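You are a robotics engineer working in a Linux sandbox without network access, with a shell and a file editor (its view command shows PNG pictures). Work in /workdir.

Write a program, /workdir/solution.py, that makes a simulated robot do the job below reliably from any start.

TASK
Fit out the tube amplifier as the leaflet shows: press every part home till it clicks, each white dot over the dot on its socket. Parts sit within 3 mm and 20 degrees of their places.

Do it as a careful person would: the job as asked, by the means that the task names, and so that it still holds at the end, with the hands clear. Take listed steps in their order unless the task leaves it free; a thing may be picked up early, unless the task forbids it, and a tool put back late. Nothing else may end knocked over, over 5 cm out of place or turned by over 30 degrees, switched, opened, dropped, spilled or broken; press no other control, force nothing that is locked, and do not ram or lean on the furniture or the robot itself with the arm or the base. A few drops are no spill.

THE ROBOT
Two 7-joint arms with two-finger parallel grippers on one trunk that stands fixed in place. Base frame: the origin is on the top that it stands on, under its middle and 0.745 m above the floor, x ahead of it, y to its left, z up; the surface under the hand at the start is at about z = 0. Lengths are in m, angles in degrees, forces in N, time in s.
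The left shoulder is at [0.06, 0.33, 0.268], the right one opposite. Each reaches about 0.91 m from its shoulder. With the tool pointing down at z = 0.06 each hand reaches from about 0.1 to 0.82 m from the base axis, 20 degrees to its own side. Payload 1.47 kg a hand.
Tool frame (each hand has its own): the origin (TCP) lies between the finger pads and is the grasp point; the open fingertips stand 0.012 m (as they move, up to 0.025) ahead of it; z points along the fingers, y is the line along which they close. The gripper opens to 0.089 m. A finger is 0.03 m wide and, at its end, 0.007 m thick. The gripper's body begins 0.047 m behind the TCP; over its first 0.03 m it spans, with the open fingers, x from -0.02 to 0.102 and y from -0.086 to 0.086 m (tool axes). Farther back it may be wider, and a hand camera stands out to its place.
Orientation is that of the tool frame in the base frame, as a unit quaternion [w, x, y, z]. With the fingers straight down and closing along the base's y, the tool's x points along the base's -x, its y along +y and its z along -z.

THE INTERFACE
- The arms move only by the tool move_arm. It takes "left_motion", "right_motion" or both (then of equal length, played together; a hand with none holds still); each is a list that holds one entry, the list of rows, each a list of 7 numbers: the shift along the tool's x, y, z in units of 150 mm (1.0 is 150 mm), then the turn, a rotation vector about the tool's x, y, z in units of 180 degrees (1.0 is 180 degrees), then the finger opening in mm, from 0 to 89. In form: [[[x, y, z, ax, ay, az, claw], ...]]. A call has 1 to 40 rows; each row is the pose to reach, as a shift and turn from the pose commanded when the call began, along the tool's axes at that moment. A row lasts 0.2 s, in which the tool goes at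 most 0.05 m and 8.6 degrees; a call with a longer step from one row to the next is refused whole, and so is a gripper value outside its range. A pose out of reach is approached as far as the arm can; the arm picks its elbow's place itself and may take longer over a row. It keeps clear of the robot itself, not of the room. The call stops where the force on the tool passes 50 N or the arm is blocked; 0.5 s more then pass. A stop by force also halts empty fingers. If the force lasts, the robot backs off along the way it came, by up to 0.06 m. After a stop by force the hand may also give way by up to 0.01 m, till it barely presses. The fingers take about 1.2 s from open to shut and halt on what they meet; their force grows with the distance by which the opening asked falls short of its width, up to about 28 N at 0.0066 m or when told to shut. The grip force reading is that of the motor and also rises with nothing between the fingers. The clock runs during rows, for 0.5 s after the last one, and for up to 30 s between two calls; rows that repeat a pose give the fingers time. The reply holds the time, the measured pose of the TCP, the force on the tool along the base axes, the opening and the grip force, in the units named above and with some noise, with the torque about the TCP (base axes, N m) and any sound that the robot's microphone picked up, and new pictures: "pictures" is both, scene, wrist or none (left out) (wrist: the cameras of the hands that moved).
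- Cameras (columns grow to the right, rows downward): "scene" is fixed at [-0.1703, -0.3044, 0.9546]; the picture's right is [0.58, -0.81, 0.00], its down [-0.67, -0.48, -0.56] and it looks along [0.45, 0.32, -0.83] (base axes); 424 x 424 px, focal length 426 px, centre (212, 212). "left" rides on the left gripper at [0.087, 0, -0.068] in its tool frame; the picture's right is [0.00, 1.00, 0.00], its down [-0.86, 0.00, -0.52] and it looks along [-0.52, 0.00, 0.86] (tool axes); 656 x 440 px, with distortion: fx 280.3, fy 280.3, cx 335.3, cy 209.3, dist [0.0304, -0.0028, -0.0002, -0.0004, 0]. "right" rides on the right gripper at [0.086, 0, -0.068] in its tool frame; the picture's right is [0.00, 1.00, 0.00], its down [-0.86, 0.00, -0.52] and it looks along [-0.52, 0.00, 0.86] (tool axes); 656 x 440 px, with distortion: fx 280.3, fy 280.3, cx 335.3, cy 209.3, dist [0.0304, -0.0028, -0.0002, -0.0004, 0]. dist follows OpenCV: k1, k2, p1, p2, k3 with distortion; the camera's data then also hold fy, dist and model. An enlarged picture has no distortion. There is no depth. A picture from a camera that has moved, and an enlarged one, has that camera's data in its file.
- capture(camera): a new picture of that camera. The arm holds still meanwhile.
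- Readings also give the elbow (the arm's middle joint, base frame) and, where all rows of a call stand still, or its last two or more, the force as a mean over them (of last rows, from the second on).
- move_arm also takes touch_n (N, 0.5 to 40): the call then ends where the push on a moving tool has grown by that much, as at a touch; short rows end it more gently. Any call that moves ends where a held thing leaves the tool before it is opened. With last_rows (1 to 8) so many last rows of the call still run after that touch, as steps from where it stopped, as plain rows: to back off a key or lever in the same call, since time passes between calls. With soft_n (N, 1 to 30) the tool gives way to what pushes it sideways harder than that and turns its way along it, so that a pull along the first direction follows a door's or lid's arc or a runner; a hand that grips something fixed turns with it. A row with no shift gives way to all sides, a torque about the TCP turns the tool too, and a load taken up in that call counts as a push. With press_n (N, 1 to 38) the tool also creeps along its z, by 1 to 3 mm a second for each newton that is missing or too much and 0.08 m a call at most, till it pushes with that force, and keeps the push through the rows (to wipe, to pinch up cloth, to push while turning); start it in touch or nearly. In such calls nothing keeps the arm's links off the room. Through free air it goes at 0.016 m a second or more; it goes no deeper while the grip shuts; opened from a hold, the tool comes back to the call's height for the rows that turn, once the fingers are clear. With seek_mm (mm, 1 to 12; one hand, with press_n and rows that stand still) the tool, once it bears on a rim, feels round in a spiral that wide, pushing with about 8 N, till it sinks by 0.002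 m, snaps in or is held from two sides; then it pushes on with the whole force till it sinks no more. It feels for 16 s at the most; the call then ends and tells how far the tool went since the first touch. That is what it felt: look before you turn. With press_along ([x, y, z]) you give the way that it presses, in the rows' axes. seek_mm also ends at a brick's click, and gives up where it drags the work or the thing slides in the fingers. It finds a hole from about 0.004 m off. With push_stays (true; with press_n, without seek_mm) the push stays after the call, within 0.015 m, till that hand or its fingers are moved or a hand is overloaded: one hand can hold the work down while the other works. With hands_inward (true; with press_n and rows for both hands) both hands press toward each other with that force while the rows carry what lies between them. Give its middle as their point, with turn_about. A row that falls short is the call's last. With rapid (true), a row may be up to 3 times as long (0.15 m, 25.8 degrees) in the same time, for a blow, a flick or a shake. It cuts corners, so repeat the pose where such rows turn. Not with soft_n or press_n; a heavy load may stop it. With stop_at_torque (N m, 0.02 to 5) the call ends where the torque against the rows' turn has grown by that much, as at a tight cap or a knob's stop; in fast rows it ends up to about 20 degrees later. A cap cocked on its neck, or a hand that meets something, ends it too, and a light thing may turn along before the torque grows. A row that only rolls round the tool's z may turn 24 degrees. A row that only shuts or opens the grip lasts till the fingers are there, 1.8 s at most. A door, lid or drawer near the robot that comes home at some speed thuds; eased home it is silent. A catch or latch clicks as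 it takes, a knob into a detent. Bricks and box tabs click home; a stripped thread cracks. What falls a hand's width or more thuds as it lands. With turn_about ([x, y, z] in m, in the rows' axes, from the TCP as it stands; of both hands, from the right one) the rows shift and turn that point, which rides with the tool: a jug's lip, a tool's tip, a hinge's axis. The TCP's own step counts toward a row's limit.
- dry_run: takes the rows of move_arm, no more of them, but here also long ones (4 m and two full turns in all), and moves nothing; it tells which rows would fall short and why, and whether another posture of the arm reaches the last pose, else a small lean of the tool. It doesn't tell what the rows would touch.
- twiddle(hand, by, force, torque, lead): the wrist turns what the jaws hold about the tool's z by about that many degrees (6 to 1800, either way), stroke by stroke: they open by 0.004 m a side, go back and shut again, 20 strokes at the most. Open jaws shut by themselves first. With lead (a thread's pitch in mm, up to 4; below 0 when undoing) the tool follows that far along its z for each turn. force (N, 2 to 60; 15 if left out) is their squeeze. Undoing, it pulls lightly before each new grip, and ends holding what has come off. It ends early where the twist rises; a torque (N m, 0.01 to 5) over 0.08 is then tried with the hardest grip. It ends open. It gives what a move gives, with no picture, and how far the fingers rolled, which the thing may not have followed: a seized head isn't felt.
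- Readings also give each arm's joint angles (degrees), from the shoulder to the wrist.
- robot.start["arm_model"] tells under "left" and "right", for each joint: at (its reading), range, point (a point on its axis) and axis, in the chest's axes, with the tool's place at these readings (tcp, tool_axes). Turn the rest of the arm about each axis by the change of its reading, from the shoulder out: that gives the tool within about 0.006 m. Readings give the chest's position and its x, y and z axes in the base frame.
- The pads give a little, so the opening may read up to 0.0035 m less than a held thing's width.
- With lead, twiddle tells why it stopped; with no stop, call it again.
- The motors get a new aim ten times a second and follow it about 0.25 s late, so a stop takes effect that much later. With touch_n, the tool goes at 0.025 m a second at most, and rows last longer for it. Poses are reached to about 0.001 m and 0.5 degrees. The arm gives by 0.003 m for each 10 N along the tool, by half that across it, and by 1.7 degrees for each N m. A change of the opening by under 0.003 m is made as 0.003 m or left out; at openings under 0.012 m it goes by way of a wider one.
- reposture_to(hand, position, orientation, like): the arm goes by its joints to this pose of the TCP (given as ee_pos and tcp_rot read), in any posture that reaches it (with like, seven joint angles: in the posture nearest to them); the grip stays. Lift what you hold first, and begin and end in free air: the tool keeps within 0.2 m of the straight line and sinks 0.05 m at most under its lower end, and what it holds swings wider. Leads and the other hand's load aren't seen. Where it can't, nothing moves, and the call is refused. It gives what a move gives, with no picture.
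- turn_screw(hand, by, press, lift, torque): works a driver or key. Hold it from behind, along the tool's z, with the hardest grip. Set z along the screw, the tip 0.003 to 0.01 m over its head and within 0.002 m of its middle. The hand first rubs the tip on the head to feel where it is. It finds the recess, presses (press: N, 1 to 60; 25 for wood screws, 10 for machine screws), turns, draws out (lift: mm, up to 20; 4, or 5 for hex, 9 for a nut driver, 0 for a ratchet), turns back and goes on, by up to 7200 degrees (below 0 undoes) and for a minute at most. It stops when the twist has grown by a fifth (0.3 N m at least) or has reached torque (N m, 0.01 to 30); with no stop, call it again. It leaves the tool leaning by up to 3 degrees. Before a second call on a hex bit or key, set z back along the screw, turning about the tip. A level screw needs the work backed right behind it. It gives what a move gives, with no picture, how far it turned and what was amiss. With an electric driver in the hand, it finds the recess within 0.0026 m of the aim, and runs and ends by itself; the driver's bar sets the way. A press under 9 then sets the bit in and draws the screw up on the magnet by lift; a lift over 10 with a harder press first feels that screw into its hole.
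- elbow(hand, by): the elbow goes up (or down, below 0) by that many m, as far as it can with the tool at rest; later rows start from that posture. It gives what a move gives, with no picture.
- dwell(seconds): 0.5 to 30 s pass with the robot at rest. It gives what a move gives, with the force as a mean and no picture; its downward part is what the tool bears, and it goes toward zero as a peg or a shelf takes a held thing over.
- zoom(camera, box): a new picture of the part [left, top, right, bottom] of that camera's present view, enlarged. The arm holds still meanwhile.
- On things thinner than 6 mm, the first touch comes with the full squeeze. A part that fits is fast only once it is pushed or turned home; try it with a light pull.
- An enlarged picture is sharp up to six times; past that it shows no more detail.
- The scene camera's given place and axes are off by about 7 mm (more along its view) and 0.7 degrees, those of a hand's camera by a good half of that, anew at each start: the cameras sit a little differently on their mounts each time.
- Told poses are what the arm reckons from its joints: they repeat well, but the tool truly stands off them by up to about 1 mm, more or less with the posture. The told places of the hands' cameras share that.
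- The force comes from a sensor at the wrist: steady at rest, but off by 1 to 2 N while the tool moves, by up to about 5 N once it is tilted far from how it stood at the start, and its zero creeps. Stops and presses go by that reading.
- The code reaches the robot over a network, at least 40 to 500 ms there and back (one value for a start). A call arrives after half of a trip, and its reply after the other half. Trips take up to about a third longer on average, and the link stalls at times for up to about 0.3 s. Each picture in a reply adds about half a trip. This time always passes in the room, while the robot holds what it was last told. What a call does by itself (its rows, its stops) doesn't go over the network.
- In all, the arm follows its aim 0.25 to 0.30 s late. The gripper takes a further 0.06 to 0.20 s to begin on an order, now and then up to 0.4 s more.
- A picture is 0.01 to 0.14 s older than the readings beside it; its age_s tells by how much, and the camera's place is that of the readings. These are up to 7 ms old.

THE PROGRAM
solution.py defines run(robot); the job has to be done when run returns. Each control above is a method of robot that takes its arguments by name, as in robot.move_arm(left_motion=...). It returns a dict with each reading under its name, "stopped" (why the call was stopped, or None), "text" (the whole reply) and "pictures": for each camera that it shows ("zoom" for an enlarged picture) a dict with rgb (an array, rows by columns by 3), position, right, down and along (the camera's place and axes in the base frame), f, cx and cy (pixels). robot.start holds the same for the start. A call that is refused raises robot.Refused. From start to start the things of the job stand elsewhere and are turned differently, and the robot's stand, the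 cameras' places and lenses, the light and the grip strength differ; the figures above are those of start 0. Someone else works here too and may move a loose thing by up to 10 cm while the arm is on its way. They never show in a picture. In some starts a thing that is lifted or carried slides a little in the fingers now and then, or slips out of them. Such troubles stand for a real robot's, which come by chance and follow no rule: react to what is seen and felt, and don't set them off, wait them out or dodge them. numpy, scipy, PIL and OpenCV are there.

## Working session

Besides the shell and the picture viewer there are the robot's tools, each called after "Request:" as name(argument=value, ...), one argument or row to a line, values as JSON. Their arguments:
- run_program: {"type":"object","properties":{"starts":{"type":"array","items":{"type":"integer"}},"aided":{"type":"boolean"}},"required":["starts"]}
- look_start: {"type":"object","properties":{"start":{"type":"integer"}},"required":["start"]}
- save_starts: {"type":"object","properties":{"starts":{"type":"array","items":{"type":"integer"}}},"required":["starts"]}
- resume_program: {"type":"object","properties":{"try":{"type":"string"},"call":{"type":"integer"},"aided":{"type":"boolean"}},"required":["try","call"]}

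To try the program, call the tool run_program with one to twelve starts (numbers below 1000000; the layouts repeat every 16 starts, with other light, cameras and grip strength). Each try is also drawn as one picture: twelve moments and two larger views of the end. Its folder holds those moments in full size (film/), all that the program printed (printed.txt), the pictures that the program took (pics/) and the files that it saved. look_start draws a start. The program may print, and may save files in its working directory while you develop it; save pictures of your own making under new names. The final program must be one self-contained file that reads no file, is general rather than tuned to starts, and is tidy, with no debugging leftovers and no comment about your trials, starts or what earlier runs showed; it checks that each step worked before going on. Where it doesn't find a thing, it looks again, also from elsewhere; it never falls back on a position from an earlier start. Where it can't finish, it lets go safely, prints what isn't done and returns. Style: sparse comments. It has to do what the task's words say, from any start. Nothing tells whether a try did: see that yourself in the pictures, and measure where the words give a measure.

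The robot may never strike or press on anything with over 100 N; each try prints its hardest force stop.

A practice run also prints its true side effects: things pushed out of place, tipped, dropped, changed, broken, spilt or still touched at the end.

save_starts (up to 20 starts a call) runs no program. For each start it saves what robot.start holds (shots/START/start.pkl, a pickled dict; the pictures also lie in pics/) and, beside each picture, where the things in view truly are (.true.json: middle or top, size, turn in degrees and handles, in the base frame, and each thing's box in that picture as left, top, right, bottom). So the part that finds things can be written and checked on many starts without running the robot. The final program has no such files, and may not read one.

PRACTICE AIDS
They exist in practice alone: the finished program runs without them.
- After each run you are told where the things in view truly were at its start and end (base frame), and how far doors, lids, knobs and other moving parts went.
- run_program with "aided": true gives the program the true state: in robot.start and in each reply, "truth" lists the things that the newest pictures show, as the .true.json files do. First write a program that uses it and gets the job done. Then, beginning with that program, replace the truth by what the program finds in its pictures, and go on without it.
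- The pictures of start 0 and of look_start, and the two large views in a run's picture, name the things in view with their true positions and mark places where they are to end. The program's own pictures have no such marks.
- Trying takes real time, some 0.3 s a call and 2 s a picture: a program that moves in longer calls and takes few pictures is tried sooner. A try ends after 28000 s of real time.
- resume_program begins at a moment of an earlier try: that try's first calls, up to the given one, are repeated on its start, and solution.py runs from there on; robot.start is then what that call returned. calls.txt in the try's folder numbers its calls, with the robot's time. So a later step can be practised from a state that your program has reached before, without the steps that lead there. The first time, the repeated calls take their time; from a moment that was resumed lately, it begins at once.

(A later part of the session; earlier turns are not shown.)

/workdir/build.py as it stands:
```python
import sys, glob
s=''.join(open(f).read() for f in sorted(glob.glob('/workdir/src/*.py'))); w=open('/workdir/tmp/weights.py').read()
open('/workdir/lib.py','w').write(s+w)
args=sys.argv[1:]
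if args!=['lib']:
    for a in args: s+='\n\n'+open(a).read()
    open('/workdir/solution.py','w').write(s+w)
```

```bash
cd /workdir; cat inhand.py; cat mkds.py; cat rv.py; cat raster.py
```

```text
"""true in-hand poses from the truth of aided runs"""
from rv import *
from scipy.optimize import least_squares
def sequences(R):
    """groups of consecutive records with the same hold: (why, holder, kind, nominal pose in tool, [records])"""
    out=[]
    for r in R:
        h=heldof(r); w=why(r)
        if not h or w not in('inspect','pass_over'): continue
        if out and out[-1][0]==w and out[-1][1]==h[0] and r['n']-out[-1][4][-1]['n']<=(2 if w=='inspect' else 1): out[-1][4].append(r)
        else: out.append((w,h[0],h[2].kind,h[2].pose,[r]))
    return out
def true_pose(seq):
    w,name,kind,P,rs=seq; tools=[heldof(r)[1] for r in rs]; T=[truth(r,kind,(t@P).apply(Z*kind.length/2)) for r,t in zip(rs,tools)]
    ok=[(t,k) for t,k in zip(tools,T) if k and np.linalg.norm(t.local(k['centre'])-P.apply(Z*kind.length/2))<.05]
    if len(ok)<(3 if w=='inspect' else 1): return None
    e1=unit(cross(P.axis,Y)); ax=lambda x:rodrigues(e1*x[0]+Y*x[1])@P.axis
    f=lambda x:np.r_[[angle(t.R@ax(x),Z)-k['tilt'] for t,k in ok],np.degrees(x[0])*(.02 if w=='inspect' else .5),np.degrees(x[1])*.02]
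    s=least_squares(f,[1e-3,1e-3]); a=ax(s.x); C=np.array([t.local(k['centre']) for t,k in ok])
    if np.abs(s.fun[:len(ok)]).max()>1.2: return None
    if w=='inspect' and len(ok)>2:   # split the arm's own error (fixed in the room) from the offset in the hand
        A=np.vstack([np.c_[np.eye(3),t.R.T] for t,_ in ok]+[np.c_[np.zeros((3,3)),np.eye(3)*.3]]); x=np.linalg.lstsq(A,np.r_[C.ravel(),0,0,0],rcond=None)[0]; c,err=x[:3],x[3:]
    else: c,err=C.mean(0),np.zeros(3)
    return along(c-a*kind.length/2,a),err
if __name__=='__main__':
    import collections; S=collections.defaultdict(list)
    for run in sys.argv[1:]:
        for seq in sequences(recs(run)):
            w,name,kind,P,rs=seq; t=true_pose(seq)
            if not t or not kind.waists: continue
            T=t[0]; V=[mk(r).within(heldof(r)[1]) for r in rs]; e=refind(Thing([kind],P),V); end=0 if w=='inspect' else 1
            d=lambda Q:np.r_[(Q.apply(Z*kind.length*end)-T.apply(Z*kind.length*end))*1000,angle(Q.axis,T.axis)]
            S[w,kind.name].append(np.r_[d(P),d(e.pose)])
            if len(sys.argv)<4: print(run[-7:],rs[0]['n'],w[:4],kind.name[:5],'nominal',d(P),'est',d(e.pose),round(e.support,2),e.matched)
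    for k,v in sorted(S.items()): print(k,len(v),'rms nominal',np.sqrt(np.mean(np.square(v),0))[:4],'est',np.sqrt(np.mean(np.square(v),0))[4:],'max',np.abs(v).max(0)[4:])
"""python3 mkds.py runs/020_start48 ... : label the views of aided runs -> ds/bNAME.pkl (jpg + png)"""
from raster import *
import vw, sys, collections
NAMES=['rectifier','power','capacitor','radio','shield','knob','jewel']
class Fixed(Thing):
    def freedom(self): return Thing.freedom(self)*.02
def kind_of(t): return next((KINDS[i] for i,n in enumerate(NAMES) if n in t['name']),None)
def mid(k,P): return P.apply(Z*k.length/2)
def why(r): return next(f for f in r['stack'] if f not in('view','travel','g','follow','capture'))
def mk(r):
    v=View.__new__(View); v.rgb=vw.rgb(r); v.f,v.centre,v.size,v.hand=r['f'],r['centre'],r['size'],r['hand']; v.told=Pose(*r['told']); v.pose=Pose(*r['pose']); v.tool=Pose(*r['tool']); v.r=r
    return study(v)
BALL=np.array([np.sqrt(1-z*z)*level(137.5*i)+z*Z for i,z in enumerate(np.linspace(-1,1,30))])
def scene(r,labs,C,present):
    T=[(kind_of(t),np.array(t['centre']),t['tilt']) for t in r['truth'] if kind_of(t)]; used=set(); parts=[]; balls=[]; held=[]
    def match(k,P,d,dt):
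        c=[(np.linalg.norm(c-mid(k,P)),i) for i,(kk,c,t) in enumerate(T) if kk is k and i not in used and abs(t-angle(P.axis,Z))<dt]
        if c and min(c)[0]<d: used.add(min(c)[1]); return T[min(c)[1]]
    for tool,w,h in r['hands']:
        if h:
            k=KINDS[h[0]-8]; P=Pose(*tool)@Pose(*h[1]); t=match(k,P,.012,3.5)
            if t: P=P.shifted(.8*(t[1]-mid(k,P)))
            if t or (len(r['truth'])>=16 and not any(kk is k and np.linalg.norm(c-mid(k,P))<.03 for kk,c,_ in T)): held.append(len(parts)); parts.append((k,P))
            else: balls.append((mid(k,P),k.length*.65))
    loose=[(KINDS[l-8],Pose(*P)) for l,P in r['loose']]
    for i,(k,P) in enumerate(labs):
        near=[j for j,(kk,Q) in enumerate(loose) if kk is k and np.linalg.norm(mid(k,Q)-mid(k,P))<.012]
        if match(k,P,.0025,7): present[i]=True
        elif r['fixtures'] and not near: present[i]=False
        elif any(kk is k and np.linalg.norm(c-mid(k,P))<.02 for kk,c,_ in T): present[i]=False
        if present[i]: parts.append((k,P))
        if near: loose.pop(near[0])
    B=Bench([]); B.fixtures=[Thing(CHASSIS,C)]
    for s,done in zip(B.seats,r['done']):
        P=B.home(s); P.p[2]={SMALL:.0485,SHIELD:.0455,KNOB:.0485,JEWEL:.049}.get(s.kind,.046)
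        if match(s.kind,P,.002,2.5): parts.append((s.kind,P))
        elif done and not(s.kind is SMALL and r['done'][B.seats.index(s)+3]): balls.append((mid(s.kind,P),s.kind.length*.6+.006))
    for i,(k,c,t) in enumerate(T):
        if i in used: continue
        q=[Q for kk,Q in loose if kk is k and np.linalg.norm(mid(k,Q)-c)<.003 and abs(angle(Q.axis,Z)-t)<5]
        if t<=2: parts.append((k,Pose(c-Z*k.length/2)))
        elif q and k.waists: parts.append((k,q[0]))
        else: balls.append((c,np.hypot(k.length/2,k.radius)+.004))
    return parts,balls,held
def build(d,show):
    n=int(d.split('start')[-1]); fx,labs=layout(n%16); C=loadc(RUNS[n%16])['C']; R=vw.views(d); seen=collections.Counter(); V=[]
    for r in R:
        key=(why(r),r['hand'],sum(r['done']),*np.round(r['tool'][0]/.08).astype(int),bool(r['hands'][0][2] or r['hands'][1][2])); seen[key]+=1
        if seen[key]<=(12 if key[0]=='inspect' else 3): V.append(mk(r))
    S=[v for v in V if why(v.r)=='survey'][:18]
    trim={v.hand:v.told.inverse()@v.pose for v in V[::-1] if why(v.r)!='survey' and v.r['fixtures']}
    trim={h:Pose() for h in trim}
    for v in S: v.pose=v.told
    ch=Thing(CHASSIS,C); things=[ch]+[Fixed(s,P) for s,P in fx]+[Fixed([k],P) for k,P in labs]
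    trim=fit(things,S,(16,10,6,4,3),slack=(.006,.012)); print(d,len(R),len(V),'chassis moved',ch.pose.gap(C),{h:(t.p*1000).round(1) for h,t in trim.items()},[round(t.support,2) for t in things[:4]],flush=True)
    C=ch.pose; fx=fx+[(CHASSIS,C)]; present=[True]*len(labs); meta=[]; ims=[]
    for v in V:
        r=v.r; v.pose=v.told@trim[v.hand]; mount=v.pose.inverse()@v.tool; parts,balls,held=scene(r,labs,C,present)
        t=[t for t in r['truth'] if t['name'].endswith('chassis')]
        if t and np.linalg.norm(t[0]['centre'][:2]-C.p[:2])>.003: print('chassis moved'); break
        if not held or why(r) not in('inspect','pass_over'):
            before=v.pose; fit([Fixed(s,P) for s,P in fx]+[Fixed([k],P) for i,(k,P) in enumerate(parts) if i not in held],[v],(4,3),slack=(.0005,.001))
            for i in held: parts[i]=(parts[i][0],v.pose@before.inverse()@parts[i][1])
        hands=[(v.pose@mount,w,True) if h==v.hand else (Pose(*tool),w,False) for h,(tool,w,_) in zip(('left','right'),r['hands'])]
        ids,ends=raster(v,fx,parts,hands); lab=ids[...,0].copy()
        for c,rad in balls:
            pts=c+BALL*rad*1.1
            if v.pose.local(pts)[:,2].min()>.005: cv2.fillConvexPoly(lab,cv2.convexHull(np.clip(v.project(pts),-3000,3000).astype(np.int32)),255)
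        p=cv2.resize(v.odds[...,8:15].sum(-1).astype(np.float32)/255,tuple(v.size.tolist()))
        extra=cv2.morphologyEx(np.uint8((p>.8)&(lab<16)&(lab!=FINGER)&(lab!=SHEET)),cv2.MORPH_OPEN,np.ones((9,9),np.uint8))
        if why(r)=='survey' and len(meta)>20: lab[cv2.dilate(extra,np.ones((13,13),np.uint8))>0]=255
        for i in range(len(parts)):
            m=lab==16+i
            if i not in held and m.sum()>60 and p[m].mean()<.15 and why(r) in('survey','look','take'): lab[cv2.dilate(np.uint8(m),np.ones((9,9),np.uint8))>0]=255
        ids[...,0]=lab; focus=np.array([8. if i in held else 3. if P.p[2]>.04 and abs(P.axis[2])>.99 else 1 for i,(k,P) in enumerate(parts)])
        meta.append(dict(jpg=r['jpg'],png=cv2.imencode('.png',np.hstack([lab,ids[...,1]]))[1],shape=v.rgb.shape,ends=ends,vis=np.bincount(lab.ravel(),minlength=256)[16:16+len(ends)],focus=focus,
                    scale=(v.pose.p[2]-.03)/v.f*1000,sock=np.argwhere(lab==SOCKET)[::40,::-1].astype(np.int16),why=why(r),n=r['n'])); v.rgb=v.odds=None
    pickle.dump(meta,open(f'/workdir/ds/b{os.path.basename(d)}.pkl','wb'))
def painted(m):
    a=cv2.imdecode(m['jpg'],1); b=cv2.imdecode(m['png'],0); return paint(a,b[:,:a.shape[1]].copy(),m['ends'])
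if __name__=='__main__':
    for d in sys.argv[1:]: build(d,False)
"""offline helpers for views.pkl of harness runs"""
from lib import *
import lib, vw, pickle, sys
from mont import mont
np.set_printoptions(precision=1,suppress=True,linewidth=170)
NAMES=['rectifier','power','capacitor','radio','shield','knob','jewel']
FIX=[CHASSIS,TUBE_BOARD,SMALL_BOARD,LEAFLET]
def why(r): return next(f for f in r['stack'] if f not in('view','travel','g','follow','capture','<listcomp>','_stands'))
def mk(r,net=True):
    v=View.__new__(View); v.rgb=vw.rgb(r); v.f,v.centre,v.size,v.hand=r['f'],r['centre'],r['size'],r['hand']; v.told=Pose(*r['told']); v.pose=Pose(*r['pose']); v.tool=Pose(*r['tool']); v.r=r
    return study(v) if net else v
def recs(run): return vw.views('/workdir/runs/'+run)
PAL=np.array([[0,0,0],[90,140,200],[40,80,140],[110,110,110],[60,60,60],[230,230,230],[0,160,0],[200,0,200],[0,100,255],[0,0,255],[255,100,0],[255,255,0],[150,255,150],[0,255,255],[255,150,255]],np.uint8)
def labs(v): return cv2.resize(PAL[v.odds[...,:-1].argmax(-1)],tuple(v.size.tolist()),interpolation=cv2.INTER_NEAREST)
def draw(v,things,label=False,col=(0,255,0)):
    im=labs(v) if label else np.ascontiguousarray(v.rgb[...,::-1])
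    for t in things:
        for s in t.shapes:
            if s.label==ROOM or v.pose.local(t.pose.apply(s.corners))[:,2].min()<.02: continue
            try: pts=outline(s.meshes,t.pose,v,2)[0]
            except Exception: continue
            for u in v.project(t.pose.apply(pts)): im[int(round(u[1])),int(round(u[0]))]=col
    return im
def crop(im,u,w,h):
    x,y=int(np.clip(u[0]-w/2,0,im.shape[1]-w)),int(np.clip(u[1]-h/2,0,im.shape[0]-h)); return im[y:y+h,x:x+w]
def grid(ims,cols,out,scale=1):
    h,w=ims[0].shape[:2]; ims=ims+[np.zeros_like(ims[0])]*(-len(ims)%cols)
    g=np.vstack([np.hstack(ims[i:i+cols]) for i in range(0,len(ims),cols)]); cv2.imwrite(out,cv2.resize(g,None,fx=scale,fy=scale,interpolation=cv2.INTER_CUBIC))
def heldof(r):
    for name,(tool,w,h) in zip(('left','right'),r['hands']):
        if h: return name,Pose(*tool),Thing([KINDS[h[0]-8]],Pose(*h[1]))
def fixtures(r): return [Thing(FIX[k],Pose(*P)) for k,P in r['fixtures']]
def loose(r): return [Thing([KINDS[l-8]],Pose(*P)) for l,P in r['loose']]
def truth(r,kind,point):
    c=[t for t in r['truth'] if NAMES[kind.label-8] in t['name']]
    return min(c,key=lambda t:np.linalg.norm(point-t['centre'])) if c else None
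"""ids: 0..7 classes, 16+i part instance i, 255 ignore"""
from dev import *
from scipy.spatial import ConvexHull
_EQ={}
def planes(m):
    k=m.tobytes()
    if k not in _EQ:
        if len(_EQ)>3000: _EQ.clear()
        e=ConvexHull(m).equations; _EQ[k]=e[np.unique(np.round(e,5),axis=0,return_index=True)[1]].astype(np.float32)
    return _EQ[k]
def cast(v,pose,m,D):
    W,H=v.size; c=v.pose.local(pose.apply(m))
    if c[:,2].max()<.01: return None
    if c[:,2].min()>.01:
        u=v.centre+v.f*c[:,:2]/c[:,2:]; x0,y0=np.clip(np.floor(u.min(0)),0,v.size).astype(int); x1,y1=np.clip(np.ceil(u.max(0))+1,0,v.size).astype(int)
        if x1<=x0 or y1<=y0: return None
    else: x0,y0,x1,y1=0,0,W,H
    e=planes(m); rel=pose.inverse()@v.pose; n=(e[:,:3]@rel.R).astype(np.float32); off=(e[:,:3]@rel.p+e[:,3]).astype(np.float32)
    d=D[y0:y1,x0:x1]; lo=np.full(d.shape[:2],.005,np.float32); hi=np.full(d.shape[:2],9,np.float32)
    with np.errstate(all='ignore'):
        for a,b in zip(n,off):
            den=d[...,0]*a[0]+d[...,1]*a[1]+a[2]; t=-b/den
            lo=np.where(den<0,np.maximum(lo,t),lo); hi=np.where(den>0,np.minimum(hi,t),hi)
    return (slice(y0,y1),slice(x0,x1)),np.where(lo<hi,lo,np.inf)
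WEDGE=np.vstack([LEAFLET[0].meshes[0]+[0,.003,0],[[x,.1,0] for x in(-.21,.21)]])
ARM=lathe([(-.26,.06),(-.36,.07)],12)
def raster(v,fixtures,parts,hands):
    """fixtures [(shapes,pose)], parts [(kind,pose)], hands [(tool,opening,own)]"""
    W,H=v.size; D=((np.stack(np.meshgrid(np.arange(W),np.arange(H)),-1)-v.centre)/v.f).astype(np.float32)
    z=np.full((H,W),np.inf,np.float32); ids=np.zeros((H,W),np.uint8); rough=np.zeros((H,W),np.uint8)
    def draw(pose,m,i,r=0):
        h=cast(v,pose,m,D)
        if h is None: return
        s,t=h; k=t<z[s]; z[s][k]=t[k]; ids[s][k]=i; rough[s][k]=r
    for shapes,P in fixtures:
        for s in shapes:
            if s.label==ROOM: continue
            for m in s.meshes: draw(P,m,s.label,1 if s.label==COIL else 0)
        if shapes is LEAFLET: draw(P,WEDGE,255)
    for i,(kind,P) in enumerate(parts):
        for m in kind.meshes: draw(P,m,16+i)
    for tool,w,own in hands:
        for j,m in enumerate(gripper(w)):
            if own and j>6: break
            draw(tool,m,FINGER if j<6 else 255,4 if j in(0,3) else 2 if own else 3)
        if not own: draw(tool,ARM,255,3)
    hs=np.zeros((H,W),np.uint8)
    for i,(kind,P) in enumerate(parts):
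        m=ids==16+i
        if m.any(): hs[m]=np.clip(P.local(v.pose.apply(np.c_[D[m],np.ones(m.sum())]*z[m][:,None]))[:,2]/kind.length*255,0,255)
    k=v.f/280
    for r,n in((1,1.6*k),(2,11*k),(3,7*k),(4,2.5*k)):
        m=(rough==r).astype(np.uint8); ker=cv2.getStructuringElement(cv2.MORPH_ELLIPSE,(2*int(n)+1,)*2)
        band=cv2.dilate(m,ker)>cv2.erode(m,ker)
        ids[band&~((rough==4)&(r!=4))&~((r in(1,3))&(ids>=16)&(ids<255))]=255
    ends=np.array([np.r_[kind.label,v.project(P.p),v.project(P.apply([0,0,kind.length])),v.pose.local(P.apply([0,0,kind.length/2]))[2]/v.f*1000] for kind,P in parts]).reshape(-1,6)
    return np.dstack([ids,hs]),ends
PAL=np.array([[0,0,0],[0,120,120],[0,200,255],[0,160,0],[120,0,120],[200,200,200],[255,255,0],[255,120,0],[0,0,200],[255,0,255],[255,0,0],[0,255,0],[0,255,255],[128,128,255],[0,0,255],[60,60,60]],np.uint8)
def paint(rgb,ids,ends):
    if ids.ndim==3: ids=ids[...,0].copy()
    lut=np.full(256,15); lut[:8]=range(8); lut[16:16+len(ends)]=ends[:,0]; c=lut[ids]
    e=(cv2.morphologyEx(ids,cv2.MORPH_GRADIENT,np.ones((2,2)))>0)
    im=(bgr(rgb)*.75+PAL[c]*.25).astype(np.uint8); im[c==15]=im[c==15]//2+60; return im
def layout(k):
    S=pickle.load(open(f'/workdir/tmp/stat{k}.pkl','rb')); parts=[]
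    for l in pickle.load(open(f'/workdir/tmp/lab{k}.pkl','rb')):
        kind=KINDS[l['kind']]; ax=np.sin(np.radians(l['tilt']))*level(l['az'])+np.cos(np.radians(l['tilt']))*Z
        parts.append((kind,along(l['c']-ax*kind.length/2,ax)))
    return [(TUBE_BOARD,PP(S[1])),(SMALL_BOARD,PP(S[-1])),(LEAFLET,PP(S['leaf']))],parts
def shrink(v,k):
    w,h=(v.size*k).astype(int); v.rgb=cv2.resize(v.rgb[:int(h/k),:int(w/k)],(w,h),interpolation=cv2.INTER_AREA); v.centre=(v.centre+.5)*k-.5; v.f*=k; v.size=np.array([w,h])
def item(rgb,ids,ends,scale,why='survey',**more):
    lab=ids[...,0]
    return dict(jpg=cv2.imencode('.jpg',rgb,[1,96,cv2.IMWRITE_JPEG_SAMPLING_FACTOR,cv2.IMWRITE_JPEG_SAMPLING_FACTOR_444])[1],png=cv2.imencode('.png',np.hstack([lab,ids[...,1]]))[1],shape=rgb.shape,ends=ends,
                vis=np.bincount(lab.ravel(),minlength=256)[16:16+len(ends)],scale=scale,sock=np.argwhere(lab==SOCKET)[::40,::-1].astype(np.int16),why=why,**more)
def store(name,items): pickle.dump([item(*i) for i in items],open(f'/workdir/ds/{name}.pkl','wb'))
import os
if __name__=='__main__':
    import sys
    for n in map(int,sys.argv[1:]):
        d=loadc(RUNS[n]); fx,parts=layout(n%16); items=[]; V=d['survey']+d['chassis']+d['close']
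        for v,c in zip(V,pickle.load(open(RUNS[n]+'/cams.pkl','rb'))):
            own=Pose(*c)@v.pose.inverse()@v.tool; v.pose=Pose(*c)
            if v.f>700: shrink(v,.5)
            ids,ends=raster(v,fx+[(CHASSIS,d['C'])],parts,[(own,v.opening,True)])
            items.append((v.rgb,ids,ends,(v.pose.p[2]-.03)/v.f*1000))
        store(f'a{n}',items)
        if n==16: mont([paint(*items[i][:3]) for i in (0,1,2,8,10,12,16,17,30)],3,'tmp/m.png',.8)
```

```bash
cd /workdir; cat train.py; cat sprites.py | head -80; ls -la ds; du -sh runs; df -h /workdir | tail -1
```

```text
import os; os.environ['OMP_NUM_THREADS']=os.environ['OPENBLAS_NUM_THREADS']='1'
import numpy as np, cv2, pickle, glob, sys, time, multiprocessing as mp
from scipy.linalg.blas import sgemm
cv2.setNumThreads(0); F=np.float32
NC=15; WID=[24,32,32,32,32]; ENC=[1,1,2,1,1]; UNIT=16.
def shapes():
    S=[(9,12,WID[0])]
    for i,w in enumerate(WID):
        if i: S.append((1,4*WID[i-1],w))
        S+=[(9,w,w)]*ENC[i]
    for i in (3,2,1,0): S+=[(1,WID[i+1],WID[i]),(9,WID[i],WID[i])]
    return S+[(1,WID[0],NC+3)]
SH=shapes(); SIZES=[t*a*b+b for t,a,b in SH]; OFF=np.r_[0,np.cumsum(SIZES)]
def split(v): return [(v[o:o+t*a*b].reshape(t,a,b),v[o+t*a*b:o+t*a*b+b]) for o,(t,a,b) in zip(OFF,SH)]
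def padded(x):
    H,W,C=x.shape; p=np.zeros((H+3,W+2,C),F); p[1:H+1,1:W+1]=x; return p.reshape(-1,C)
def c3(p,w,H,W):
    n=H*(W+2); y=np.empty((n,w.shape[2]),F)
    for a in range(0,n,1024):
        b=min(n,a+1024); yt=y[a:b].T
        for t in range(9):
            o=t//3*(W+2)+t%3; sgemm(1.,w[t].T,p[a+o:b+o].T,1. if t else 0.,yt,overwrite_c=1)
    return y.reshape(H,W+2,-1)[:,:W]
def fold(x): H,W,C=x.shape; return x.reshape(H//2,2,W//2,2,C).transpose(0,2,1,3,4).reshape(H//2,W//2,4*C)
def unfold(x): H,W,C=x.shape; return x.reshape(H,W,2,2,C//4).transpose(0,2,1,3,4).reshape(2*H,2*W,C//4)
def forward(P,img):
    tape=[]; it=iter(range(len(P)))
    def conv(x):
        i=next(it); w,b=P[i]; H,W,C=x.shape
        if len(w)==9: p=padded(x); y=c3(p,w[:],H,W)+b
        else: p=x.reshape(-1,C); y=(p@w[0]+b).reshape(H,W,-1)
        tape.append(p); return y
    acts=[]
    def relu(x): np.maximum(x,0,out=x); acts.append(x); return x
    x=relu(conv(fold(img))); skips=[]
    for i in range(5):
        if i: x=relu(conv(fold(x)))
        for _ in range(ENC[i]): y=conv(x); y+=x; x=relu(y)
        skips.append(x)
    for i in (3,2,1,0):
        x=relu(skips[i]+conv(x).repeat(2,0).repeat(2,1)); y=conv(x); y+=x; x=relu(y)
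    return conv(x),tape,acts
def backward(P,PT,G,d,tape,acts):
    idx=[len(P)]
    def conv(d,need=True):
        idx[0]-=1; i=idx[0]; w,_=P[i]; gw,gb=G[i]; p=tape[i]; H,W,C=d.shape
        if len(w)==1:
            d2=d.reshape(-1,C); gw[0]+=p.T@d2; gb+=np.ones(len(d2),F)@d2; return (d2@w[0].T).reshape(H,W,-1)
        q=padded(d); n=H*(W+2); gb+=np.ones(len(q),F)@q
        for a in range(0,n,1024):
            b=min(n,a+1024); qt=q[W+3+a:W+3+b].T
            for t in range(9):
                o=t//3*(W+2)+t%3; sgemm(1.,qt,p[a+o:b+o].T,1.,gw[t].T,trans_b=1,overwrite_c=1)
        return c3(q,PT[i],H,W) if need else None
    def relu(d): return d*(acts.pop()>0)
    d=conv(d); ds=[]
    for i in range(4):
        d=relu(d); d=relu(d+conv(d)); ds.append(d)
        d=conv(d[::2,::2]+d[1::2,::2]+d[::2,1::2]+d[1::2,1::2])
    for i in (4,3,2,1,0):
        if i<4: d=d+ds[i]
        for _ in range(ENC[i]): d=relu(d); d=d+conv(d)
        if i: d=unfold(conv(relu(d)))
    conv(relu(d),False)
def prep(rgb): return (np.sqrt(rgb.astype(F))*F(.25)-F(2.6))
class Data:
    def __init__(s,pats):
        s.groups=[]
        for pat,w in pats:
            items=[]
            for f in sorted(glob.glob(f'/workdir/ds/{pat}.pkl')):
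                ms=pickle.load(open(f,'rb'))
                if 'jpg' in ms[0]: items+=[m for m in ms for _ in range({'inspect':1,'hover_check':2,'pass_over':2}.get(m['why'],1))]; continue
                mm=np.memmap(f[:-3]+'bin',np.uint8,'r')
                for m in ms: H,W,_=m['shape']; o=m['at']; m['a']=np.asarray(mm[o:o+H*W*3]).reshape(H,W,3); m['b']=np.asarray(mm[o+H*W*3:o+H*W*5]).reshape(H,W,2); items.append(m)
            if items: s.groups.append((items,w))
        s.spr=[(np.load(f[:-9]+'.npy',mmap_mode='r'),np.load(f)) for f in glob.glob('/workdir/ds/spr*_ends.npy')]
        s.p=np.array([w for _,w in s.groups]); s.p=s.p/s.p.sum()
    def pick(s,r):
        g=s.groups[r.choice(len(s.groups),p=s.p)][0]; m=g[r.integers(len(g))]
        if 'jpg' not in m: return m
        a=cv2.imdecode(m['jpg'],1); b=cv2.imdecode(m['png'],0); W=a.shape[1]; return dict(m,a=a,b=np.dstack([b[:,:W],b[:,W:]]))
    def crop(s,r,m,c,mmpx,S,target=None,jit=.3):
        target=target or np.exp(r.uniform(np.log(.5),np.log(1.6))); k=np.clip(mmpx/target,.55,1.35); a=r.uniform(0,7)
        A=k*np.array([[np.cos(a),-np.sin(a)],[np.sin(a),np.cos(a)]])*(1+r.normal(0,.03,2))*[r.choice([-1,1]),1]
        M=np.c_[A,S/2+r.uniform(-jit,jit,2)*S-A@c]
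        rgb=cv2.warpAffine(m['a'],M,(S,S),flags=cv2.INTER_CUBIC if r.random()<.6 else cv2.INTER_LINEAR,borderMode=cv2.BORDER_REFLECT).astype(F)
        ids,hs=cv2.split(cv2.warpAffine(m['b'],M,(S,S),flags=cv2.INTER_NEAREST,borderValue=(255,0)))
        e=m['ends'].copy(); e[:,1:3]=e[:,1:3]@A.T+M[:,2]; e[:,3:5]=e[:,3:5]@A.T+M[:,2]
        return rgb,ids,hs,e,mmpx/k
    def part(s,r,m):
        w=(m['vis']*m['ends'][:,5]**2>120)*(m['ends'][:,5]<2.1)*m.get('focus',1)
        if w.sum()==0: return None
        w=w*np.array([2,1,1.3,1.3,1.5,1.3,2.5])[m['ends'][:,0].astype(int)-8]
        i=r.choice(len(w),p=w/w.sum()); e=m['ends'][i]; return i,(e[1:3]+e[3:5])/2,e[5]
    def sprite(s,r,rgb,ids,hs,ends,mm):
        A,E=s.spr[r.integers(len(s.spr))]; i=r.integers(len(E)); e=E[i]; S=len(ids); mm=np.clip(mm*np.exp(r.normal(0,.15)),.42,1.7); a=r.uniform(0,7); k=.45/mm
        fing=np.argwhere(ids[20:-20,20:-20]==7); c=fing[r.integers(len(fing)),::-1]+20+r.normal(0,12/mm,2) if len(fing)>50 and e[5] else r.uniform(10,S-10,2)
        M=k*np.array([[np.cos(a),-np.sin(a)],[np.sin(a),np.cos(a)]]); M=np.c_[M,c-M@[43.5,43.5]]; im=np.asarray(A[i]).astype(F)/255
        warp=lambda x,sg:cv2.warpAffine(cv2.GaussianBlur(x,(0,0),sg),M,(S,S))
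        soft=warp(im[...,:4],r.uniform(.42,1.)/k); al,h,gr,sh=cv2.split(warp(im[...,3:],.25/k)); body=al>.5
        front=((ids==7)|(ids==255))&(r.random()<.75 or not e[5])
        if ((ids==255)&body).sum()>.1*body.sum() and not e[5] or (front&body).sum()>.6*body.sum() or body.sum()<20: return ends
        if not e[5] and ((ids>=16)&(ids<255)&body).sum()>.05*body.sum(): return ends
        keep=1-cv2.GaussianBlur(front.astype(F),(0,0),.7); rgb*=(1-sh*keep)[...,None]**F(.6)
        bg=cv2.blur(rgb,(int(14/mm)|1,)*2)/255; sa=soft[...,3:]
        col=(np.maximum(soft[...,:3]*F(1.11)/np.maximum(sa,.02),0)**F(2.2)+(gr/np.maximum(al,.3))[...,None]*np.maximum(bg,0)**F(2.2))**F(1/2.2)*255
        if r.random()<.5: col+=F(r.uniform(0,1))*(col*sa+rgb*(1-sa)-cv2.GaussianBlur(col*sa+rgb*(1-sa),(0,0),1.2))
        col=np.clip(col+r.standard_normal((S,S,1),F)*F(r.uniform(0,3)),0,255); sa=sa*keep[...,None]; rgb+=(col-rgb)*sa
        body&=~front; ids[body]=16+len(ends); hs[body]=np.clip(h[body]/al[body]*255,0,255)
        return np.vstack([ends,np.r_[e[0],(e[1:5].reshape(2,2)@M[:,:2].T+M[:,2]).ravel(),mm]])
    def sample(s,r,S=160):
        m=s.pick(r); u=r.random(); p=s.part(r,m) if u<.62 else None; H,W,_=m['shape']
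        if p: c,mm=np.clip(p[1],30,[W-30,H-30]),p[2]
        elif u<.76 and len(m['sock']): c,mm=m['sock'][r.integers(len(m['sock']))].astype(float),m['scale']
        else: c,mm=r.uniform(50,[W-50,H-50]),m['scale']
        rgb,ids,hs,ends,mm=s.crop(r,m,c,mm,S)
        if r.random()<.15:
            k=cv2.GaussianBlur((ids==0).astype(F),(0,0),1.)[...,None]
            rgb=rgb*(1-k)+k*(rgb[...,r.permutation(3)]*r.uniform(.4,1.5,3).astype(F)+F(r.uniform(0,40)))
        if r.random()<.35:
            for _ in range(r.integers(1,4)):
                n=s.pick(r); p=s.part(r,n)
                if not p or p[2]/mm>1.35 or p[2]/mm<.5: continue
                a,b,h,e,_=s.crop(r,n,p[1],p[2],S,mm,.4); k=(b==16+p[0])
                if (cv2.dilate(k.astype(np.uint8),np.ones((5,5),np.uint8))&((b==255)|(b==7))).sum()>8: continue
                sh=cv2.blur(k.astype(F),(9,9)); rgb*=(1-F(r.uniform(0,.6))*np.roll(sh,r.integers(-3,4,2),(0,1)))[...,None]
                al=cv2.GaussianBlur(k.astype(F),(3,3),.6)[...,None]; rgb=rgb*(1-al)+a*al
                ids[k]=16+len(ends); hs[k]=h[k]; ends=np.vstack([ends,e[p[0]]])
        if s.spr and r.random()<.4:
            for _ in range(r.integers(1,4)): ends=s.sprite(r,rgb,ids,hs,ends,mm)
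        g=np.exp(r.normal(0,.16)+r.normal(0,.05,3)).astype(F); gam=F(np.exp(r.normal(0,.12)))
        rgb=255*(np.maximum(rgb,0)/255*g)**gam
        grey=rgb@np.full((3,1),1/3,F); rgb=grey+(rgb-grey)*F(np.exp(r.normal(0,.13)))
        if r.random()<.3: rgb=cv2.GaussianBlur(rgb,(0,0),r.uniform(.4,1.))
        if r.random()<.6: rgb+=r.standard_normal(rgb.shape,F)*F(r.uniform(0,5))
        return np.clip(rgb,0,255),ids,hs,ends
CW=np.array([1,1,1.3,1,1,1,4,.7,3,3,3,4,3,5,6],F); EYE=np.eye(NC+1,dtype=F)[:,:NC]
def loss(out,ids,hs,ends):
    lut=np.full(256,NC); lut[:8]=range(8); lut[16:16+len(ends)]=ends[:,0]; c=lut[ids]
    T=(EYE[c[::2,::2]]+EYE[c[1::2,::2]]+EYE[c[::2,1::2]]+EYE[c[1::2,1::2]])*F(.25); mass=T@np.ones(NC,F)
    w=cv2.dilate(T@CW,np.ones((5,5),np.uint8))*(mass>.9)
    z=out[...,:NC]; e=np.exp(np.clip(z-z.max(-1,keepdims=True),-40,0)); p=e/(e@np.ones(NC,F))[...,None]; n=F(w.size)
    d=np.zeros_like(out); d[...,:NC]=(p-T)*(w/n)[...,None]; l1=-(w*((T*np.log(p+1e-7))@np.ones(NC,F))).sum()/n
    i=ids[::2,::2]; k=(i==ids[1::2,1::2])&(i>=16)&(i<255); l2=np.zeros(3)
    if k.any():
        j=i[k]-16; yy,xx=np.nonzero(k); u=np.stack([xx,yy],1)*2+.5; mid=(ends[:,1:3]+ends[:,3:5])/2; n=np.hypot(*(ends[:,3:5]-ends[:,1:3]).T)
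        t=np.c_[(mid[j]-u)/UNIT,(hs[::2,::2][k]/255+hs[1::2,1::2][k]/255)-1]
        area=np.bincount(j)[j]; size=n[j]+20/ends[j,5].clip(.6,1.3)
        ww=(.15*np.minimum(area,60)/60/area)[:,None]*np.c_[(60/size)[:,None]*[.7,.7],np.where(ends[j,0]==12,6.,np.where(ends[j,0]>12,4.,2.5))]
        er=out[k][:,NC:]-t; eps=np.array([.15,.15,.5]); rt=np.sqrt(er**2+eps**2)
        e=ww*(rt-eps); l2=np.array([e[:,:2].sum(),e[ends[j,0]!=12,2].sum(),e[ends[j,0]==12,2].sum()]); dd=d[k]; dd[:,NC:]=ww*er/rt; d[k]=dd
    return d,l1,l2
def newton(G):
    X=G/(np.linalg.norm(G)+1e-9); tr=X.shape[0]>X.shape[1]; X=X.T if tr else X
    for _ in range(5): A=X@X.T; X=3.4445*X+(-4.775*A+2.0315*A@A)@X
    return X.T if tr else X
def quant(v,step=.22):
    q=v.copy(); ints=[]; sc=[]
    for i,(w,b) in enumerate(split(q)):
        s=np.float16(np.maximum(w.std()*(step if 0<i<len(SH)-1 else .04),np.abs(w).max()/127)).astype(F); n=np.round(w/s); w[:]=n*s; ints.append(n.astype(np.int8)); sc.append(s)
    return q,ints,sc
def work(W,Gs,seed,pats,B,conn):
    r=np.random.default_rng(seed); D=Data(pats); P=split(W); G=split(Gs)
    def step():
        Gs[:]=0; PT=[np.ascontiguousarray(w[::-1].transpose(0,2,1)) for w,_ in P]; L=np.zeros(4)
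        for _ in range(B):
            rgb,ids,hs,ends=D.sample(r); out,tape,acts=forward(P,prep(rgb)); d,a,b=loss(out,ids,hs,ends); backward(P,PT,G,d,tape,acts); L+=np.r_[a,b]
        return L/B
    if conn is None: return step
    while conn.recv(): conn.send(step())
if __name__=='__main__':
    name,init,steps,lr,pats=sys.argv[1],sys.argv[2],int(sys.argv[3]),float(sys.argv[4]),eval(sys.argv[5]); B=4
    N=OFF[-1]; W,G0,G1=[np.frombuffer(mp.RawArray('f',int(N)),F) for _ in range(3)]; r=np.random.default_rng(); V=np.zeros(N,F)
    if init=='-':
        for i,(w,b) in enumerate(split(V)):
            t,a,c=w.shape; w[:]=r.normal(0,np.sqrt(2/(t*a))*(.3 if t==9 and i else .1 if i==len(SH)-1 else .7),w.shape)
    else: V[:]=np.load(init)
    a,b=mp.Pipe(); pr=mp.Process(target=work,args=(W,G1,r.integers(1<<30),pats,B,b),daemon=True); pr.start(); step=work(W,G0,r.integers(1<<30),pats,B,None)
    M=np.zeros(N,F); M2=np.zeros(N,F); t0=time.time(); acc=[]; gn=None
    for it in range(1,steps+1):
        f=it/steps; W[:]=quant(V)[0] if f>.93 else V
        a.send(1); L=(step()+a.recv())/2; g=(G0+G1)/(2*B); acc.append(L)
        n=np.linalg.norm(g); gn=n if gn is None else .98*gn+.02*min(n,2*gn); g*=min(1,2*gn/n)
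        l=lr*min(1,it/100)*min(1,(1-f)/.6+.01); M=.95*M+.05*g; M2=.995*M2+.005*g*g; U=.95*M+.05*g
        A=(U/(1-.95**it)/(np.sqrt(M2/(1-.995**it))+1e-9)).astype(F)
        for i,((w,bb),(u,_),(aw,ab)) in enumerate(zip(split(V),split(U),split(A))):
            t,ci,co=w.shape; bb-=l*.5*ab
            if i==len(SH)-1: w-=l*.5*aw
            else: w*=1-l*.015; w-=l*newton(u.reshape(-1,co)).reshape(w.shape)
        if it%500==0 or it==50:
            print(it,np.mean(acc,0).round(4),round(time.time()-t0),flush=True); acc=[]; np.save(f'/workdir/tmp/{name}.npy',V)
    a.send(0); np.save(f'/workdir/tmp/{name}.npy',V)
"""python3 sprites.py N OUT: knob / jewel sprites, 88x88 at .45 mm/px; channels r g b alpha height ground shadow"""
import numpy as np, cv2, sys, pickle
F=np.float32; S=88; RES=.45
def unit(v): return v/np.maximum(np.linalg.norm(v,axis=-1,keepdims=True),1e-9)
def one(r,jewel):
    L=18. if jewel else 17.; u=r.random()
    tilt=0 if u<.17 else r.normal(88,2) if u<.57 else r.uniform(20,45) if u<.67 else 180 if u<.75 and not jewel else np.degrees(np.arccos(r.uniform(-1,1)))
    free=u>=.75 or r.random()<.08
    t,az=np.radians(tilt),r.uniform(0,7); ax=np.array([np.sin(t)*np.cos(az),np.sin(t)*np.sin(az),np.cos(t)])
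    e1=unit(np.cross(ax,r.normal(size=3))); R=np.c_[e1,np.cross(ax,e1),ax].astype(F)
    el=np.arcsin(r.uniform(.1 if free else .55,1)); eye=np.array([np.cos(el),0,np.sin(el)]); C=np.c_[[0,1,0],np.cross(-eye,[0,1,0]),-eye].astype(F); D=r.uniform(110,300)
    if jewel:
        rd=r.uniform(7.8,8.8); zb=r.uniform(9,10.5); zz=np.linspace(0,1,5); hole=r.uniform(4.3,6); deep=r.uniform(5,8); amp=0
        prof=np.array([(0,9.5),(zb-.8,9.5),(zb,9.1)]+[(zb+.05+(L-zb-.05)*np.sin(a*1.35)/np.sin(1.35),rd*np.cos(a*1.35)+1.2*a) for a in zz])
    else:
        rb=r.uniform(11.4,12.); zg=r.uniform(10.8,12.6); hole=r.uniform(2.8,3.3); deep=10; amp=r.uniform(.25,.7); g=r.uniform(.1,.7); disc=r.uniform(7.6,8.6)
        prof=np.array([(0,rb),(zg-.7,rb+.1),(zg-.2,rb-g),(zg+.4,12.4),(r.uniform(14.2,15.4),12.4),(L,r.uniform(10.3,11.2))])
    def f(p):
        z=p[...,2]+L/2; rr=np.hypot(p[...,0],p[...,1]); rad=np.interp(z,*prof.T)
        if amp: rad=rad-amp*np.abs(np.sin(6*np.arctan2(p[...,1],p[...,0])))
        return np.maximum(np.maximum(rr-rad,np.abs(z-L/2)-L/2),np.minimum(hole-rr,deep-z))
    N=S*2; g=(np.stack(np.meshgrid(np.arange(N),np.arange(N)),-1)-(N-1)/2)*RES/2
    d=unit(np.concatenate([g/D,np.ones((N,N,1))],-1)@C.T).astype(F); o=(eye*D).astype(F)
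    m=np.hypot(g[...,0],g[...,1])<15.5; dl=d[m]@R; ol=o@R; tt=np.full(len(dl),D-16,F); live=np.arange(len(dl)); hit=np.zeros(len(dl),bool)
    for _ in range(60):
        v=f(ol+dl[live]*tt[live,None]); tt[live]+=np.maximum(v*.65,0); hit[live[v<.03]]=True; live=live[(v>=.03)&(tt[live]<D+16)]
    p=(ol+dl*tt[:,None])[hit]; n=unit(np.stack([f(p+e*.08)-f(p-e*.08) for e in np.eye(3)],-1)); z=p[:,2]+L/2; rr=np.hypot(p[:,0],p[:,1])
    dome=(z>zb+.1) if jewel else None
    if jewel and r.random()<.8:
        k=r.choice([8,10,12]); a=np.round(np.arctan2(n[:,1],n[:,0])*k/6.283)*6.283/k; h=np.hypot(n[:,0],n[:,1]); n[dome]=np.c_[h*np.cos(a),h*np.sin(a),n[:,2]][dome]
    n=n@R.T; V=-d[m][hit]; P=p@R.T; low=P[:,2].min() if tilt<1 else -(abs(ax[2])*L/2+np.sin(t)*prof[:,1].max()*.95); up=P[:,2]-low
    refl=2*np.sum(n*V,1,keepdims=True)*n-V; nl=r.integers(2,5); Ls=unit(r.normal(size=(nl,3))*[.8,.8,.3]+[0,0,1]); w=r.dirichlet(np.ones(nl))
    amb=r.uniform(.2,.6); ao=1 if free else np.clip(.55+up/r.uniform(8,25),0,1)
    diff=((1-amb)*np.clip(n@Ls.T,0,1)@w*1.25+amb*(.62+.38*n[:,2])+r.uniform(0,.3)*np.clip(np.sum(n*V,1),0,1))*ao
    def spec(k): return np.clip(refl@Ls.T,0,1)**k@w
    blobs=unit(r.normal(size=(7,3))); env=r.uniform(.08,.5)+np.clip(refl@blobs.T,0,1)**r.uniform(3,25)@r.uniform(0,.9,7)+r.uniform(1,5)*spec(r.uniform(6,30))
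    below=np.clip(.5-refl[:,2]*3,0,1)*(.5 if free else 1); tint=np.exp(r.normal(.02,.08)*np.array([1,0,-1])+r.normal(0,.03,3))
    if jewel:
        col=(env*(1-below))[:,None]*[.85,.85,.88]; gr=below*r.uniform(.45,.95)*ao
        red=np.array([r.uniform(.55,1.),r.uniform(.005,.03),r.uniform(.005,.025)])
        col[dome]=((diff+r.uniform(0,.25))[:,None]*red+(r.uniform(.2,2.5)*spec(r.uniform(15,90))+.02*env)[:,None])[dome]; gr[dome]=.02
    else:
        cream=np.array([1,.86,.55])**r.uniform(.7,1.7)*r.uniform(.65,.9)
        col=diff[:,None]*cream+r.uniform(0,.3)*spec(r.uniform(5,25))[:,None]; gr=(.5-.5*n[:,2])*r.uniform(.15,.6)
        b=(z>L-.3)&(rr<disc); col[b]=((env*(1-below)+.1*below)[:,None]*np.array([1,.47,.06])**r.uniform(.75,1.5)*r.uniform(.3,1.1))[b]; gr[b]=0
    inside=(rr<hole+.15)&(z>.15)&(z<deep+.5); dark=(np.exp(-z/r.uniform(.7,3.5))*.6+r.uniform(.005,.25 if jewel else .04)); col[inside]*=dark[inside,None]; gr[inside]*=dark[inside]
    col=col*tint*np.exp(r.normal(-.05,.38)); im=np.zeros((N,N,7),F); idx=np.nonzero(m); idx=tuple(i[hit] for i in idx)
    im[idx]=np.c_[np.clip(col,0,1.25)**(1/2.2)/1.11,np.ones(len(z)),np.clip(z/L,0,1),np.clip(gr,0,1),np.zeros(len(z))]
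    if not free:
        G=o+d*((low-o[2])/d[...,2])[...,None]; dist=np.maximum(f(G@R),0); sh=r.uniform(.25,.75)*np.exp(-(dist/r.uniform(2.5,7))**1.5)
        if r.random()<.6:
            hard=np.min([f((G[::2,::2]+Ls[0]*s)@R) for s in range(1,30,3)],0)<0
            sh=np.maximum(sh,cv2.GaussianBlur(cv2.resize(hard.astype(F),(N,N)),(0,0),r.uniform(3,12))*r.uniform(.1,.45))
        im[...,6]=sh*np.clip((N*RES/4-np.hypot(g[...,0],g[...,1]))/5,0,1)
    c=(np.outer([-L/2,L/2],ax)-o)@C; ends=c[:,:2]/c[:,2:]*D/RES+(S-1)/2
    return np.uint8(cv2.resize(im,(S,S),interpolation=cv2.INTER_AREA).clip(0,1)*255+.5),np.r_[14 if jewel else 13,ends.ravel(),free]
if __name__=='__main__':
    r=np.random.default_rng(); out=[one(r,i%5<2) for i in range(int(sys.argv[1]))]
    np.save(sys.argv[2]+'.npy',np.array([a for a,_ in out])); np.save(sys.argv[2]+'_ends.npy',np.array([b for _,b in out]))
total 1005004
drwxr-xr-x  2 agent agent      4096 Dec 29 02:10 .
drwxr-xr-x 11 agent agent      4096 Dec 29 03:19 ..
-rw-r--r--  1 agent agent  30385920 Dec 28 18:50 a0.bin
-rw-r--r--  1 agent agent     39235 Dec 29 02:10 a0.pkl
-rw-r--r--  1 agent agent  30385920 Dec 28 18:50 a1.bin
-rw-r--r--  1 agent agent     40373 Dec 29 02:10 a1.pkl
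-rw-r--r--  1 agent agent  30385920 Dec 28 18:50 a10.bin
-rw-r--r--  1 agent agent     39305 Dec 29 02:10 a10.pkl
-rw-r--r--  1 agent agent  30385920 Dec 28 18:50 a11.bin
-rw-r--r--  1 agent agent     38520 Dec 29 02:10 a11.pkl
-rw-r--r--  1 agent agent  30385920 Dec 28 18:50 a12.bin
-rw-r--r--  1 agent agent     40029 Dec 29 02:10 a12.pkl
-rw-r--r--  1 agent agent  30385920 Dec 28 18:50 a13.bin
-rw-r--r--  1 agent agent     40588 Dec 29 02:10 a13.pkl
-rw-r--r--  1 agent agent  30385920 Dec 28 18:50 a14.bin
-rw-r--r--  1 agent agent     38171 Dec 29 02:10 a14.pkl
-rw-r--r--  1 agent agent  30385920 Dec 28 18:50 a15.bin
-rw-r--r--  1 agent agent     40368 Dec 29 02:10 a15.pkl
-rw-r--r--  1 agent agent   4991477 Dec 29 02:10 a16.pkl
-rw-r--r--  1 agent agent   5743646 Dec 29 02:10 a17.pkl
-rw-r--r--  1 agent agent   5112317 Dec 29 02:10 a18.pkl
-rw-r--r--  1 agent agent   5162609 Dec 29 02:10 a19.pkl
-rw-r--r--  1 agent agent  30385920 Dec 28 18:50 a2.bin
-rw-r--r--  1 agent agent     40214 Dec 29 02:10 a2.pkl
-rw-r--r--  1 agent agent   5816304 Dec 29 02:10 a20.pkl
-rw-r--r--  1 agent agent   5871076 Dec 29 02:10 a21.pkl
-rw-r--r--  1 agent agent   4653494 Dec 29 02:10 a22.pkl
-rw-r--r--  1 agent agent   5327768 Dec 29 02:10 a23.pkl
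-rw-r--r--  1 agent agent   4526349 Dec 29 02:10 a24.pkl
-rw-r--r--  1 agent agent   5033617 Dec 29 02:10 a25.pkl
-rw-r--r--  1 agent agent   5376625 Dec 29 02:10 a26.pkl
-rw-r--r--  1 agent agent   5931990 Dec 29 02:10 a27.pkl
-rw-r--r--  1 agent agent   5293678 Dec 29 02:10 a28.pkl
-rw-r--r--  1 agent agent   5739153 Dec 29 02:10 a29.pkl
-rw-r--r--  1 agent agent  30385920 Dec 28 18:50 a3.bin
-rw-r--r--  1 agent agent     39178 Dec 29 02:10 a3.pkl
-rw-r--r--  1 agent agent   5384500 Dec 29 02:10 a30.pkl
-rw-r--r--  1 agent agent   4595284 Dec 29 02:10 a31.pkl
-rw-r--r--  1 agent agent  30385920 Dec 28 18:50 a4.bin
-rw-r--r--  1 agent agent     39448 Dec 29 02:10 a4.pkl
-rw-r--r--  1 agent agent  30385920 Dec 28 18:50 a5.bin
-rw-r--r--  1 agent agent     40362 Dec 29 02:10 a5.pkl
-rw-r--r--  1 agent agent  30385920 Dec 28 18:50 a6.bin
-rw-r--r--  1 agent agent     40470 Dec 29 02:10 a6.pkl
-rw-r--r--  1 agent agent  30385920 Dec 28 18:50 a7.bin
-rw-r--r--  1 agent agent     39629 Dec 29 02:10 a7.pkl
-rw-r--r--  1 agent agent  30385920 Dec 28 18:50 a8.bin
-rw-r--r--  1 agent agent     37497 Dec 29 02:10 a8.pkl
-rw-r--r--  1 agent agent  30385920 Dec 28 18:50 a9.bin
-rw-r--r--  1 agent agent     40652 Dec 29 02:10 a9.pkl
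-rw-r--r--  1 agent agent  20654445 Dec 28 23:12 b018_start0.pkl
-rw-r--r--  1 agent agent   6222178 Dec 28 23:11 b018_start1.pkl
-rw-r--r--  1 agent agent  30745379 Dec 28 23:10 b020_start48.pkl
-rw-r--r--  1 agent agent  35835535 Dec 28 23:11 b020_start51.pkl
-rw-r--r--  1 agent agent  38628604 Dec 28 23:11 b020_start54.pkl
-rw-r--r--  1 agent agent 162624128 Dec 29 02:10 spr0.npy
-rw-r--r--  1 agent agent    144128 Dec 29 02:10 spr0_ends.npy
-rw-r--r--  1 agent agent 162624128 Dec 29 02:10 spr1.npy
-rw-r--r--  1 agent agent    144128 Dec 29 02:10 spr1_ends.npy
873M	runs
/dev/vda        252G  3.6G   78G   5% /
```

```bash
cd /workdir; export OMP_NUM_THREADS=1; cat fake.py; python3 build.py lib; time python3 fake.py 3 4 2>&1 | tail -30; tail -1 tmp/net6.log
```

```text
"""kinematic stand-in: python3 fake.py layouts..."""
import sys, time, traceback; sys.path.insert(0,'/workdir')
from raster import layout, loadc, RUNS
from lib import *; import lib, pickle
np.set_printoptions(precision=2,suppress=True,linewidth=170)
class R: Refused=KeyboardInterrupt
def play(k,verbose):
    rb=R(); rb.start=pickle.load(open(f'/workdir/shots/{k}/start.pkl','rb')); J=Job(rb); fx,parts=layout(k); out=[]
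    def survey(): J.sweep(); J.stale=False; out.append('SURVEY')
    import signal; signal.signal(signal.SIGALRM,lambda *a:1/0); signal.alarm(150)
    J.bench.fixtures=[Thing(CHASSIS,loadc(RUNS[k])['C'])]+[Thing(s,P) for s,P in fx]; J.bench.loose=[Thing([kd],P) for kd,P in parts]
    J.survey=survey; J.recheck=J.confirm=lambda *a:0; J.bench.update=lambda *a:0
    def measure(h,v): h.sure=True; h.held.keyed=True; h.held.pose=h.held.pose if not h.held.kind.dot or getattr(h.held,'r',0) else h.held.pose.rolled(0); h.held.r=1
    J.measure=measure
    def push(h,seat,goal):
        h.move(goal); h.snapped=True; out.append(f'>{h.name[0]}{J.best_seat(h,h.held,h.width)[0]:.1f}')
    J.push=push
    for n in ('pass_over','set_down'):
        def g(*a,f=getattr(J,n),n=n): out.append(n[:3]); return f(*a)
        setattr(J,n,g)
    tv=J.travel
    def travel(h,goal,*a):
        try: tv(h,goal,*a)
        except Setback: out.append(f'[{sys._getframe(1).f_code.co_name} {h.aim.p} q{np.degrees(h.q).round()} -> {goal.p} {np.degrees(h.chain.solve(goal)).round()}]'); raise
    J.travel=travel; sh=J.shut
    def shut(h,grip,part):
        h.fake=grip.width-.0005
        if part in J.bench.loose: out.append(f'| {part.kind.name[:3]} {h.name[0]}{grip.use[0].upper()}{J.choose_grip(h,part)[0]:.1f}'+(f'@{angle(h.tool.axis,-Z):.0f}' if angle(h.tool.axis,-Z)>20 else ''))
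        sh(h,grip,part)
    J.shut=shut
    sd=J.set_down
    def set_down(h):
        n=len(J.bench.loose); sd(h); p=J.bench.loose[-1]; out.append(f't{p.tilt:.0f}')
        up=not p.kind.waists and p.tilt<45 or p.tilt<10; low=.01 if J.bench.floors()(p.middle[None]+.05*X)!=0 else 0
        a=Z if up else unit(p.pose.axis*[1,1,0]); m=p.middle*[1,1,0]+Z*(.01+(p.kind.length/2 if up else p.kind.radius)); p.pose=along(m-a*p.kind.length/2,a)
    J.set_down=set_down
    def hm(h,goal,opening=None,stride=.03,**o):
        q=h.chain.follow(h.q,between(h.aim,goal))
        if q is None or h.chain.strain(q)==np.inf: out.append('!short'); return False
        h.q=q; h.aim=h.tool=goal
        if opening is not None: h.asked=opening; h.width=opening or getattr(h,'fake',0)
        return True
    def sw(h,goal,posture): h.q=posture; h.aim=h.tool=goal; return True
    Hand.move=hm; Hand.swing_to=sw; Hand.capture=lambda h:V(); lib.print=lambda s:out.append('**'+s[9:])
    def fit(things,*a,**k):
        for t in things: t.matched=t.seen=100
    lib.fit=fit; t=time.process_time()
    try:
        for kind in KINDS: J.fit_all(kind)
        J.clear_hands()
    except Exception: out.append(traceback.format_exc()[-600:])
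    print(k,sum(s.filled for s in J.bench.seats),f'cpu {time.process_time()-t:.0f}',' '.join(out)[:1300] if verbose else ' '.join(o for o in (' '.join(out)).split('|') if '*' in o or '!' in o or 'set' in o or re.search(r'[a-zA-Z][4-9]\.|[a-zA-Z]1\d\.',o))[:900],flush=True)
class V:
    def within(s,p): return s
    def project(s,p): return np.zeros(2)
for k in map(int,sys.argv[1:]): play(k,0)
3 17 cpu 39  sma rS3.7 set t90   sma rS3.7 set t90   kno rS4.6@23 set t10   kno lS6.2 set t28   pil lS6.6@30 set t20 
4 17 cpu 69  cap lW4.5@26 pas >r3.0   sma lS5.3 set t90   kno lS4.8@27 set t20   kno rS7.4@30 set t0   kno rC2.6 >r6.4   pil lS9.2 set t0   pil rC4.5 >r5.6
24000 [0.49   0.1091 0.1037 0.0651] 4168
real	1m51.813s
user	1m48.105s
sys	0m0.569s
```

```bash
cd /workdir; while pgrep -f "train.py net6" >/dev/null; do sleep 10; [ $SECONDS -gt 560 ] && break; done; tail -1 tmp/net6.log
```

```text
24500 [0.4778 0.1069 0.1002 0.0666] 4289
```

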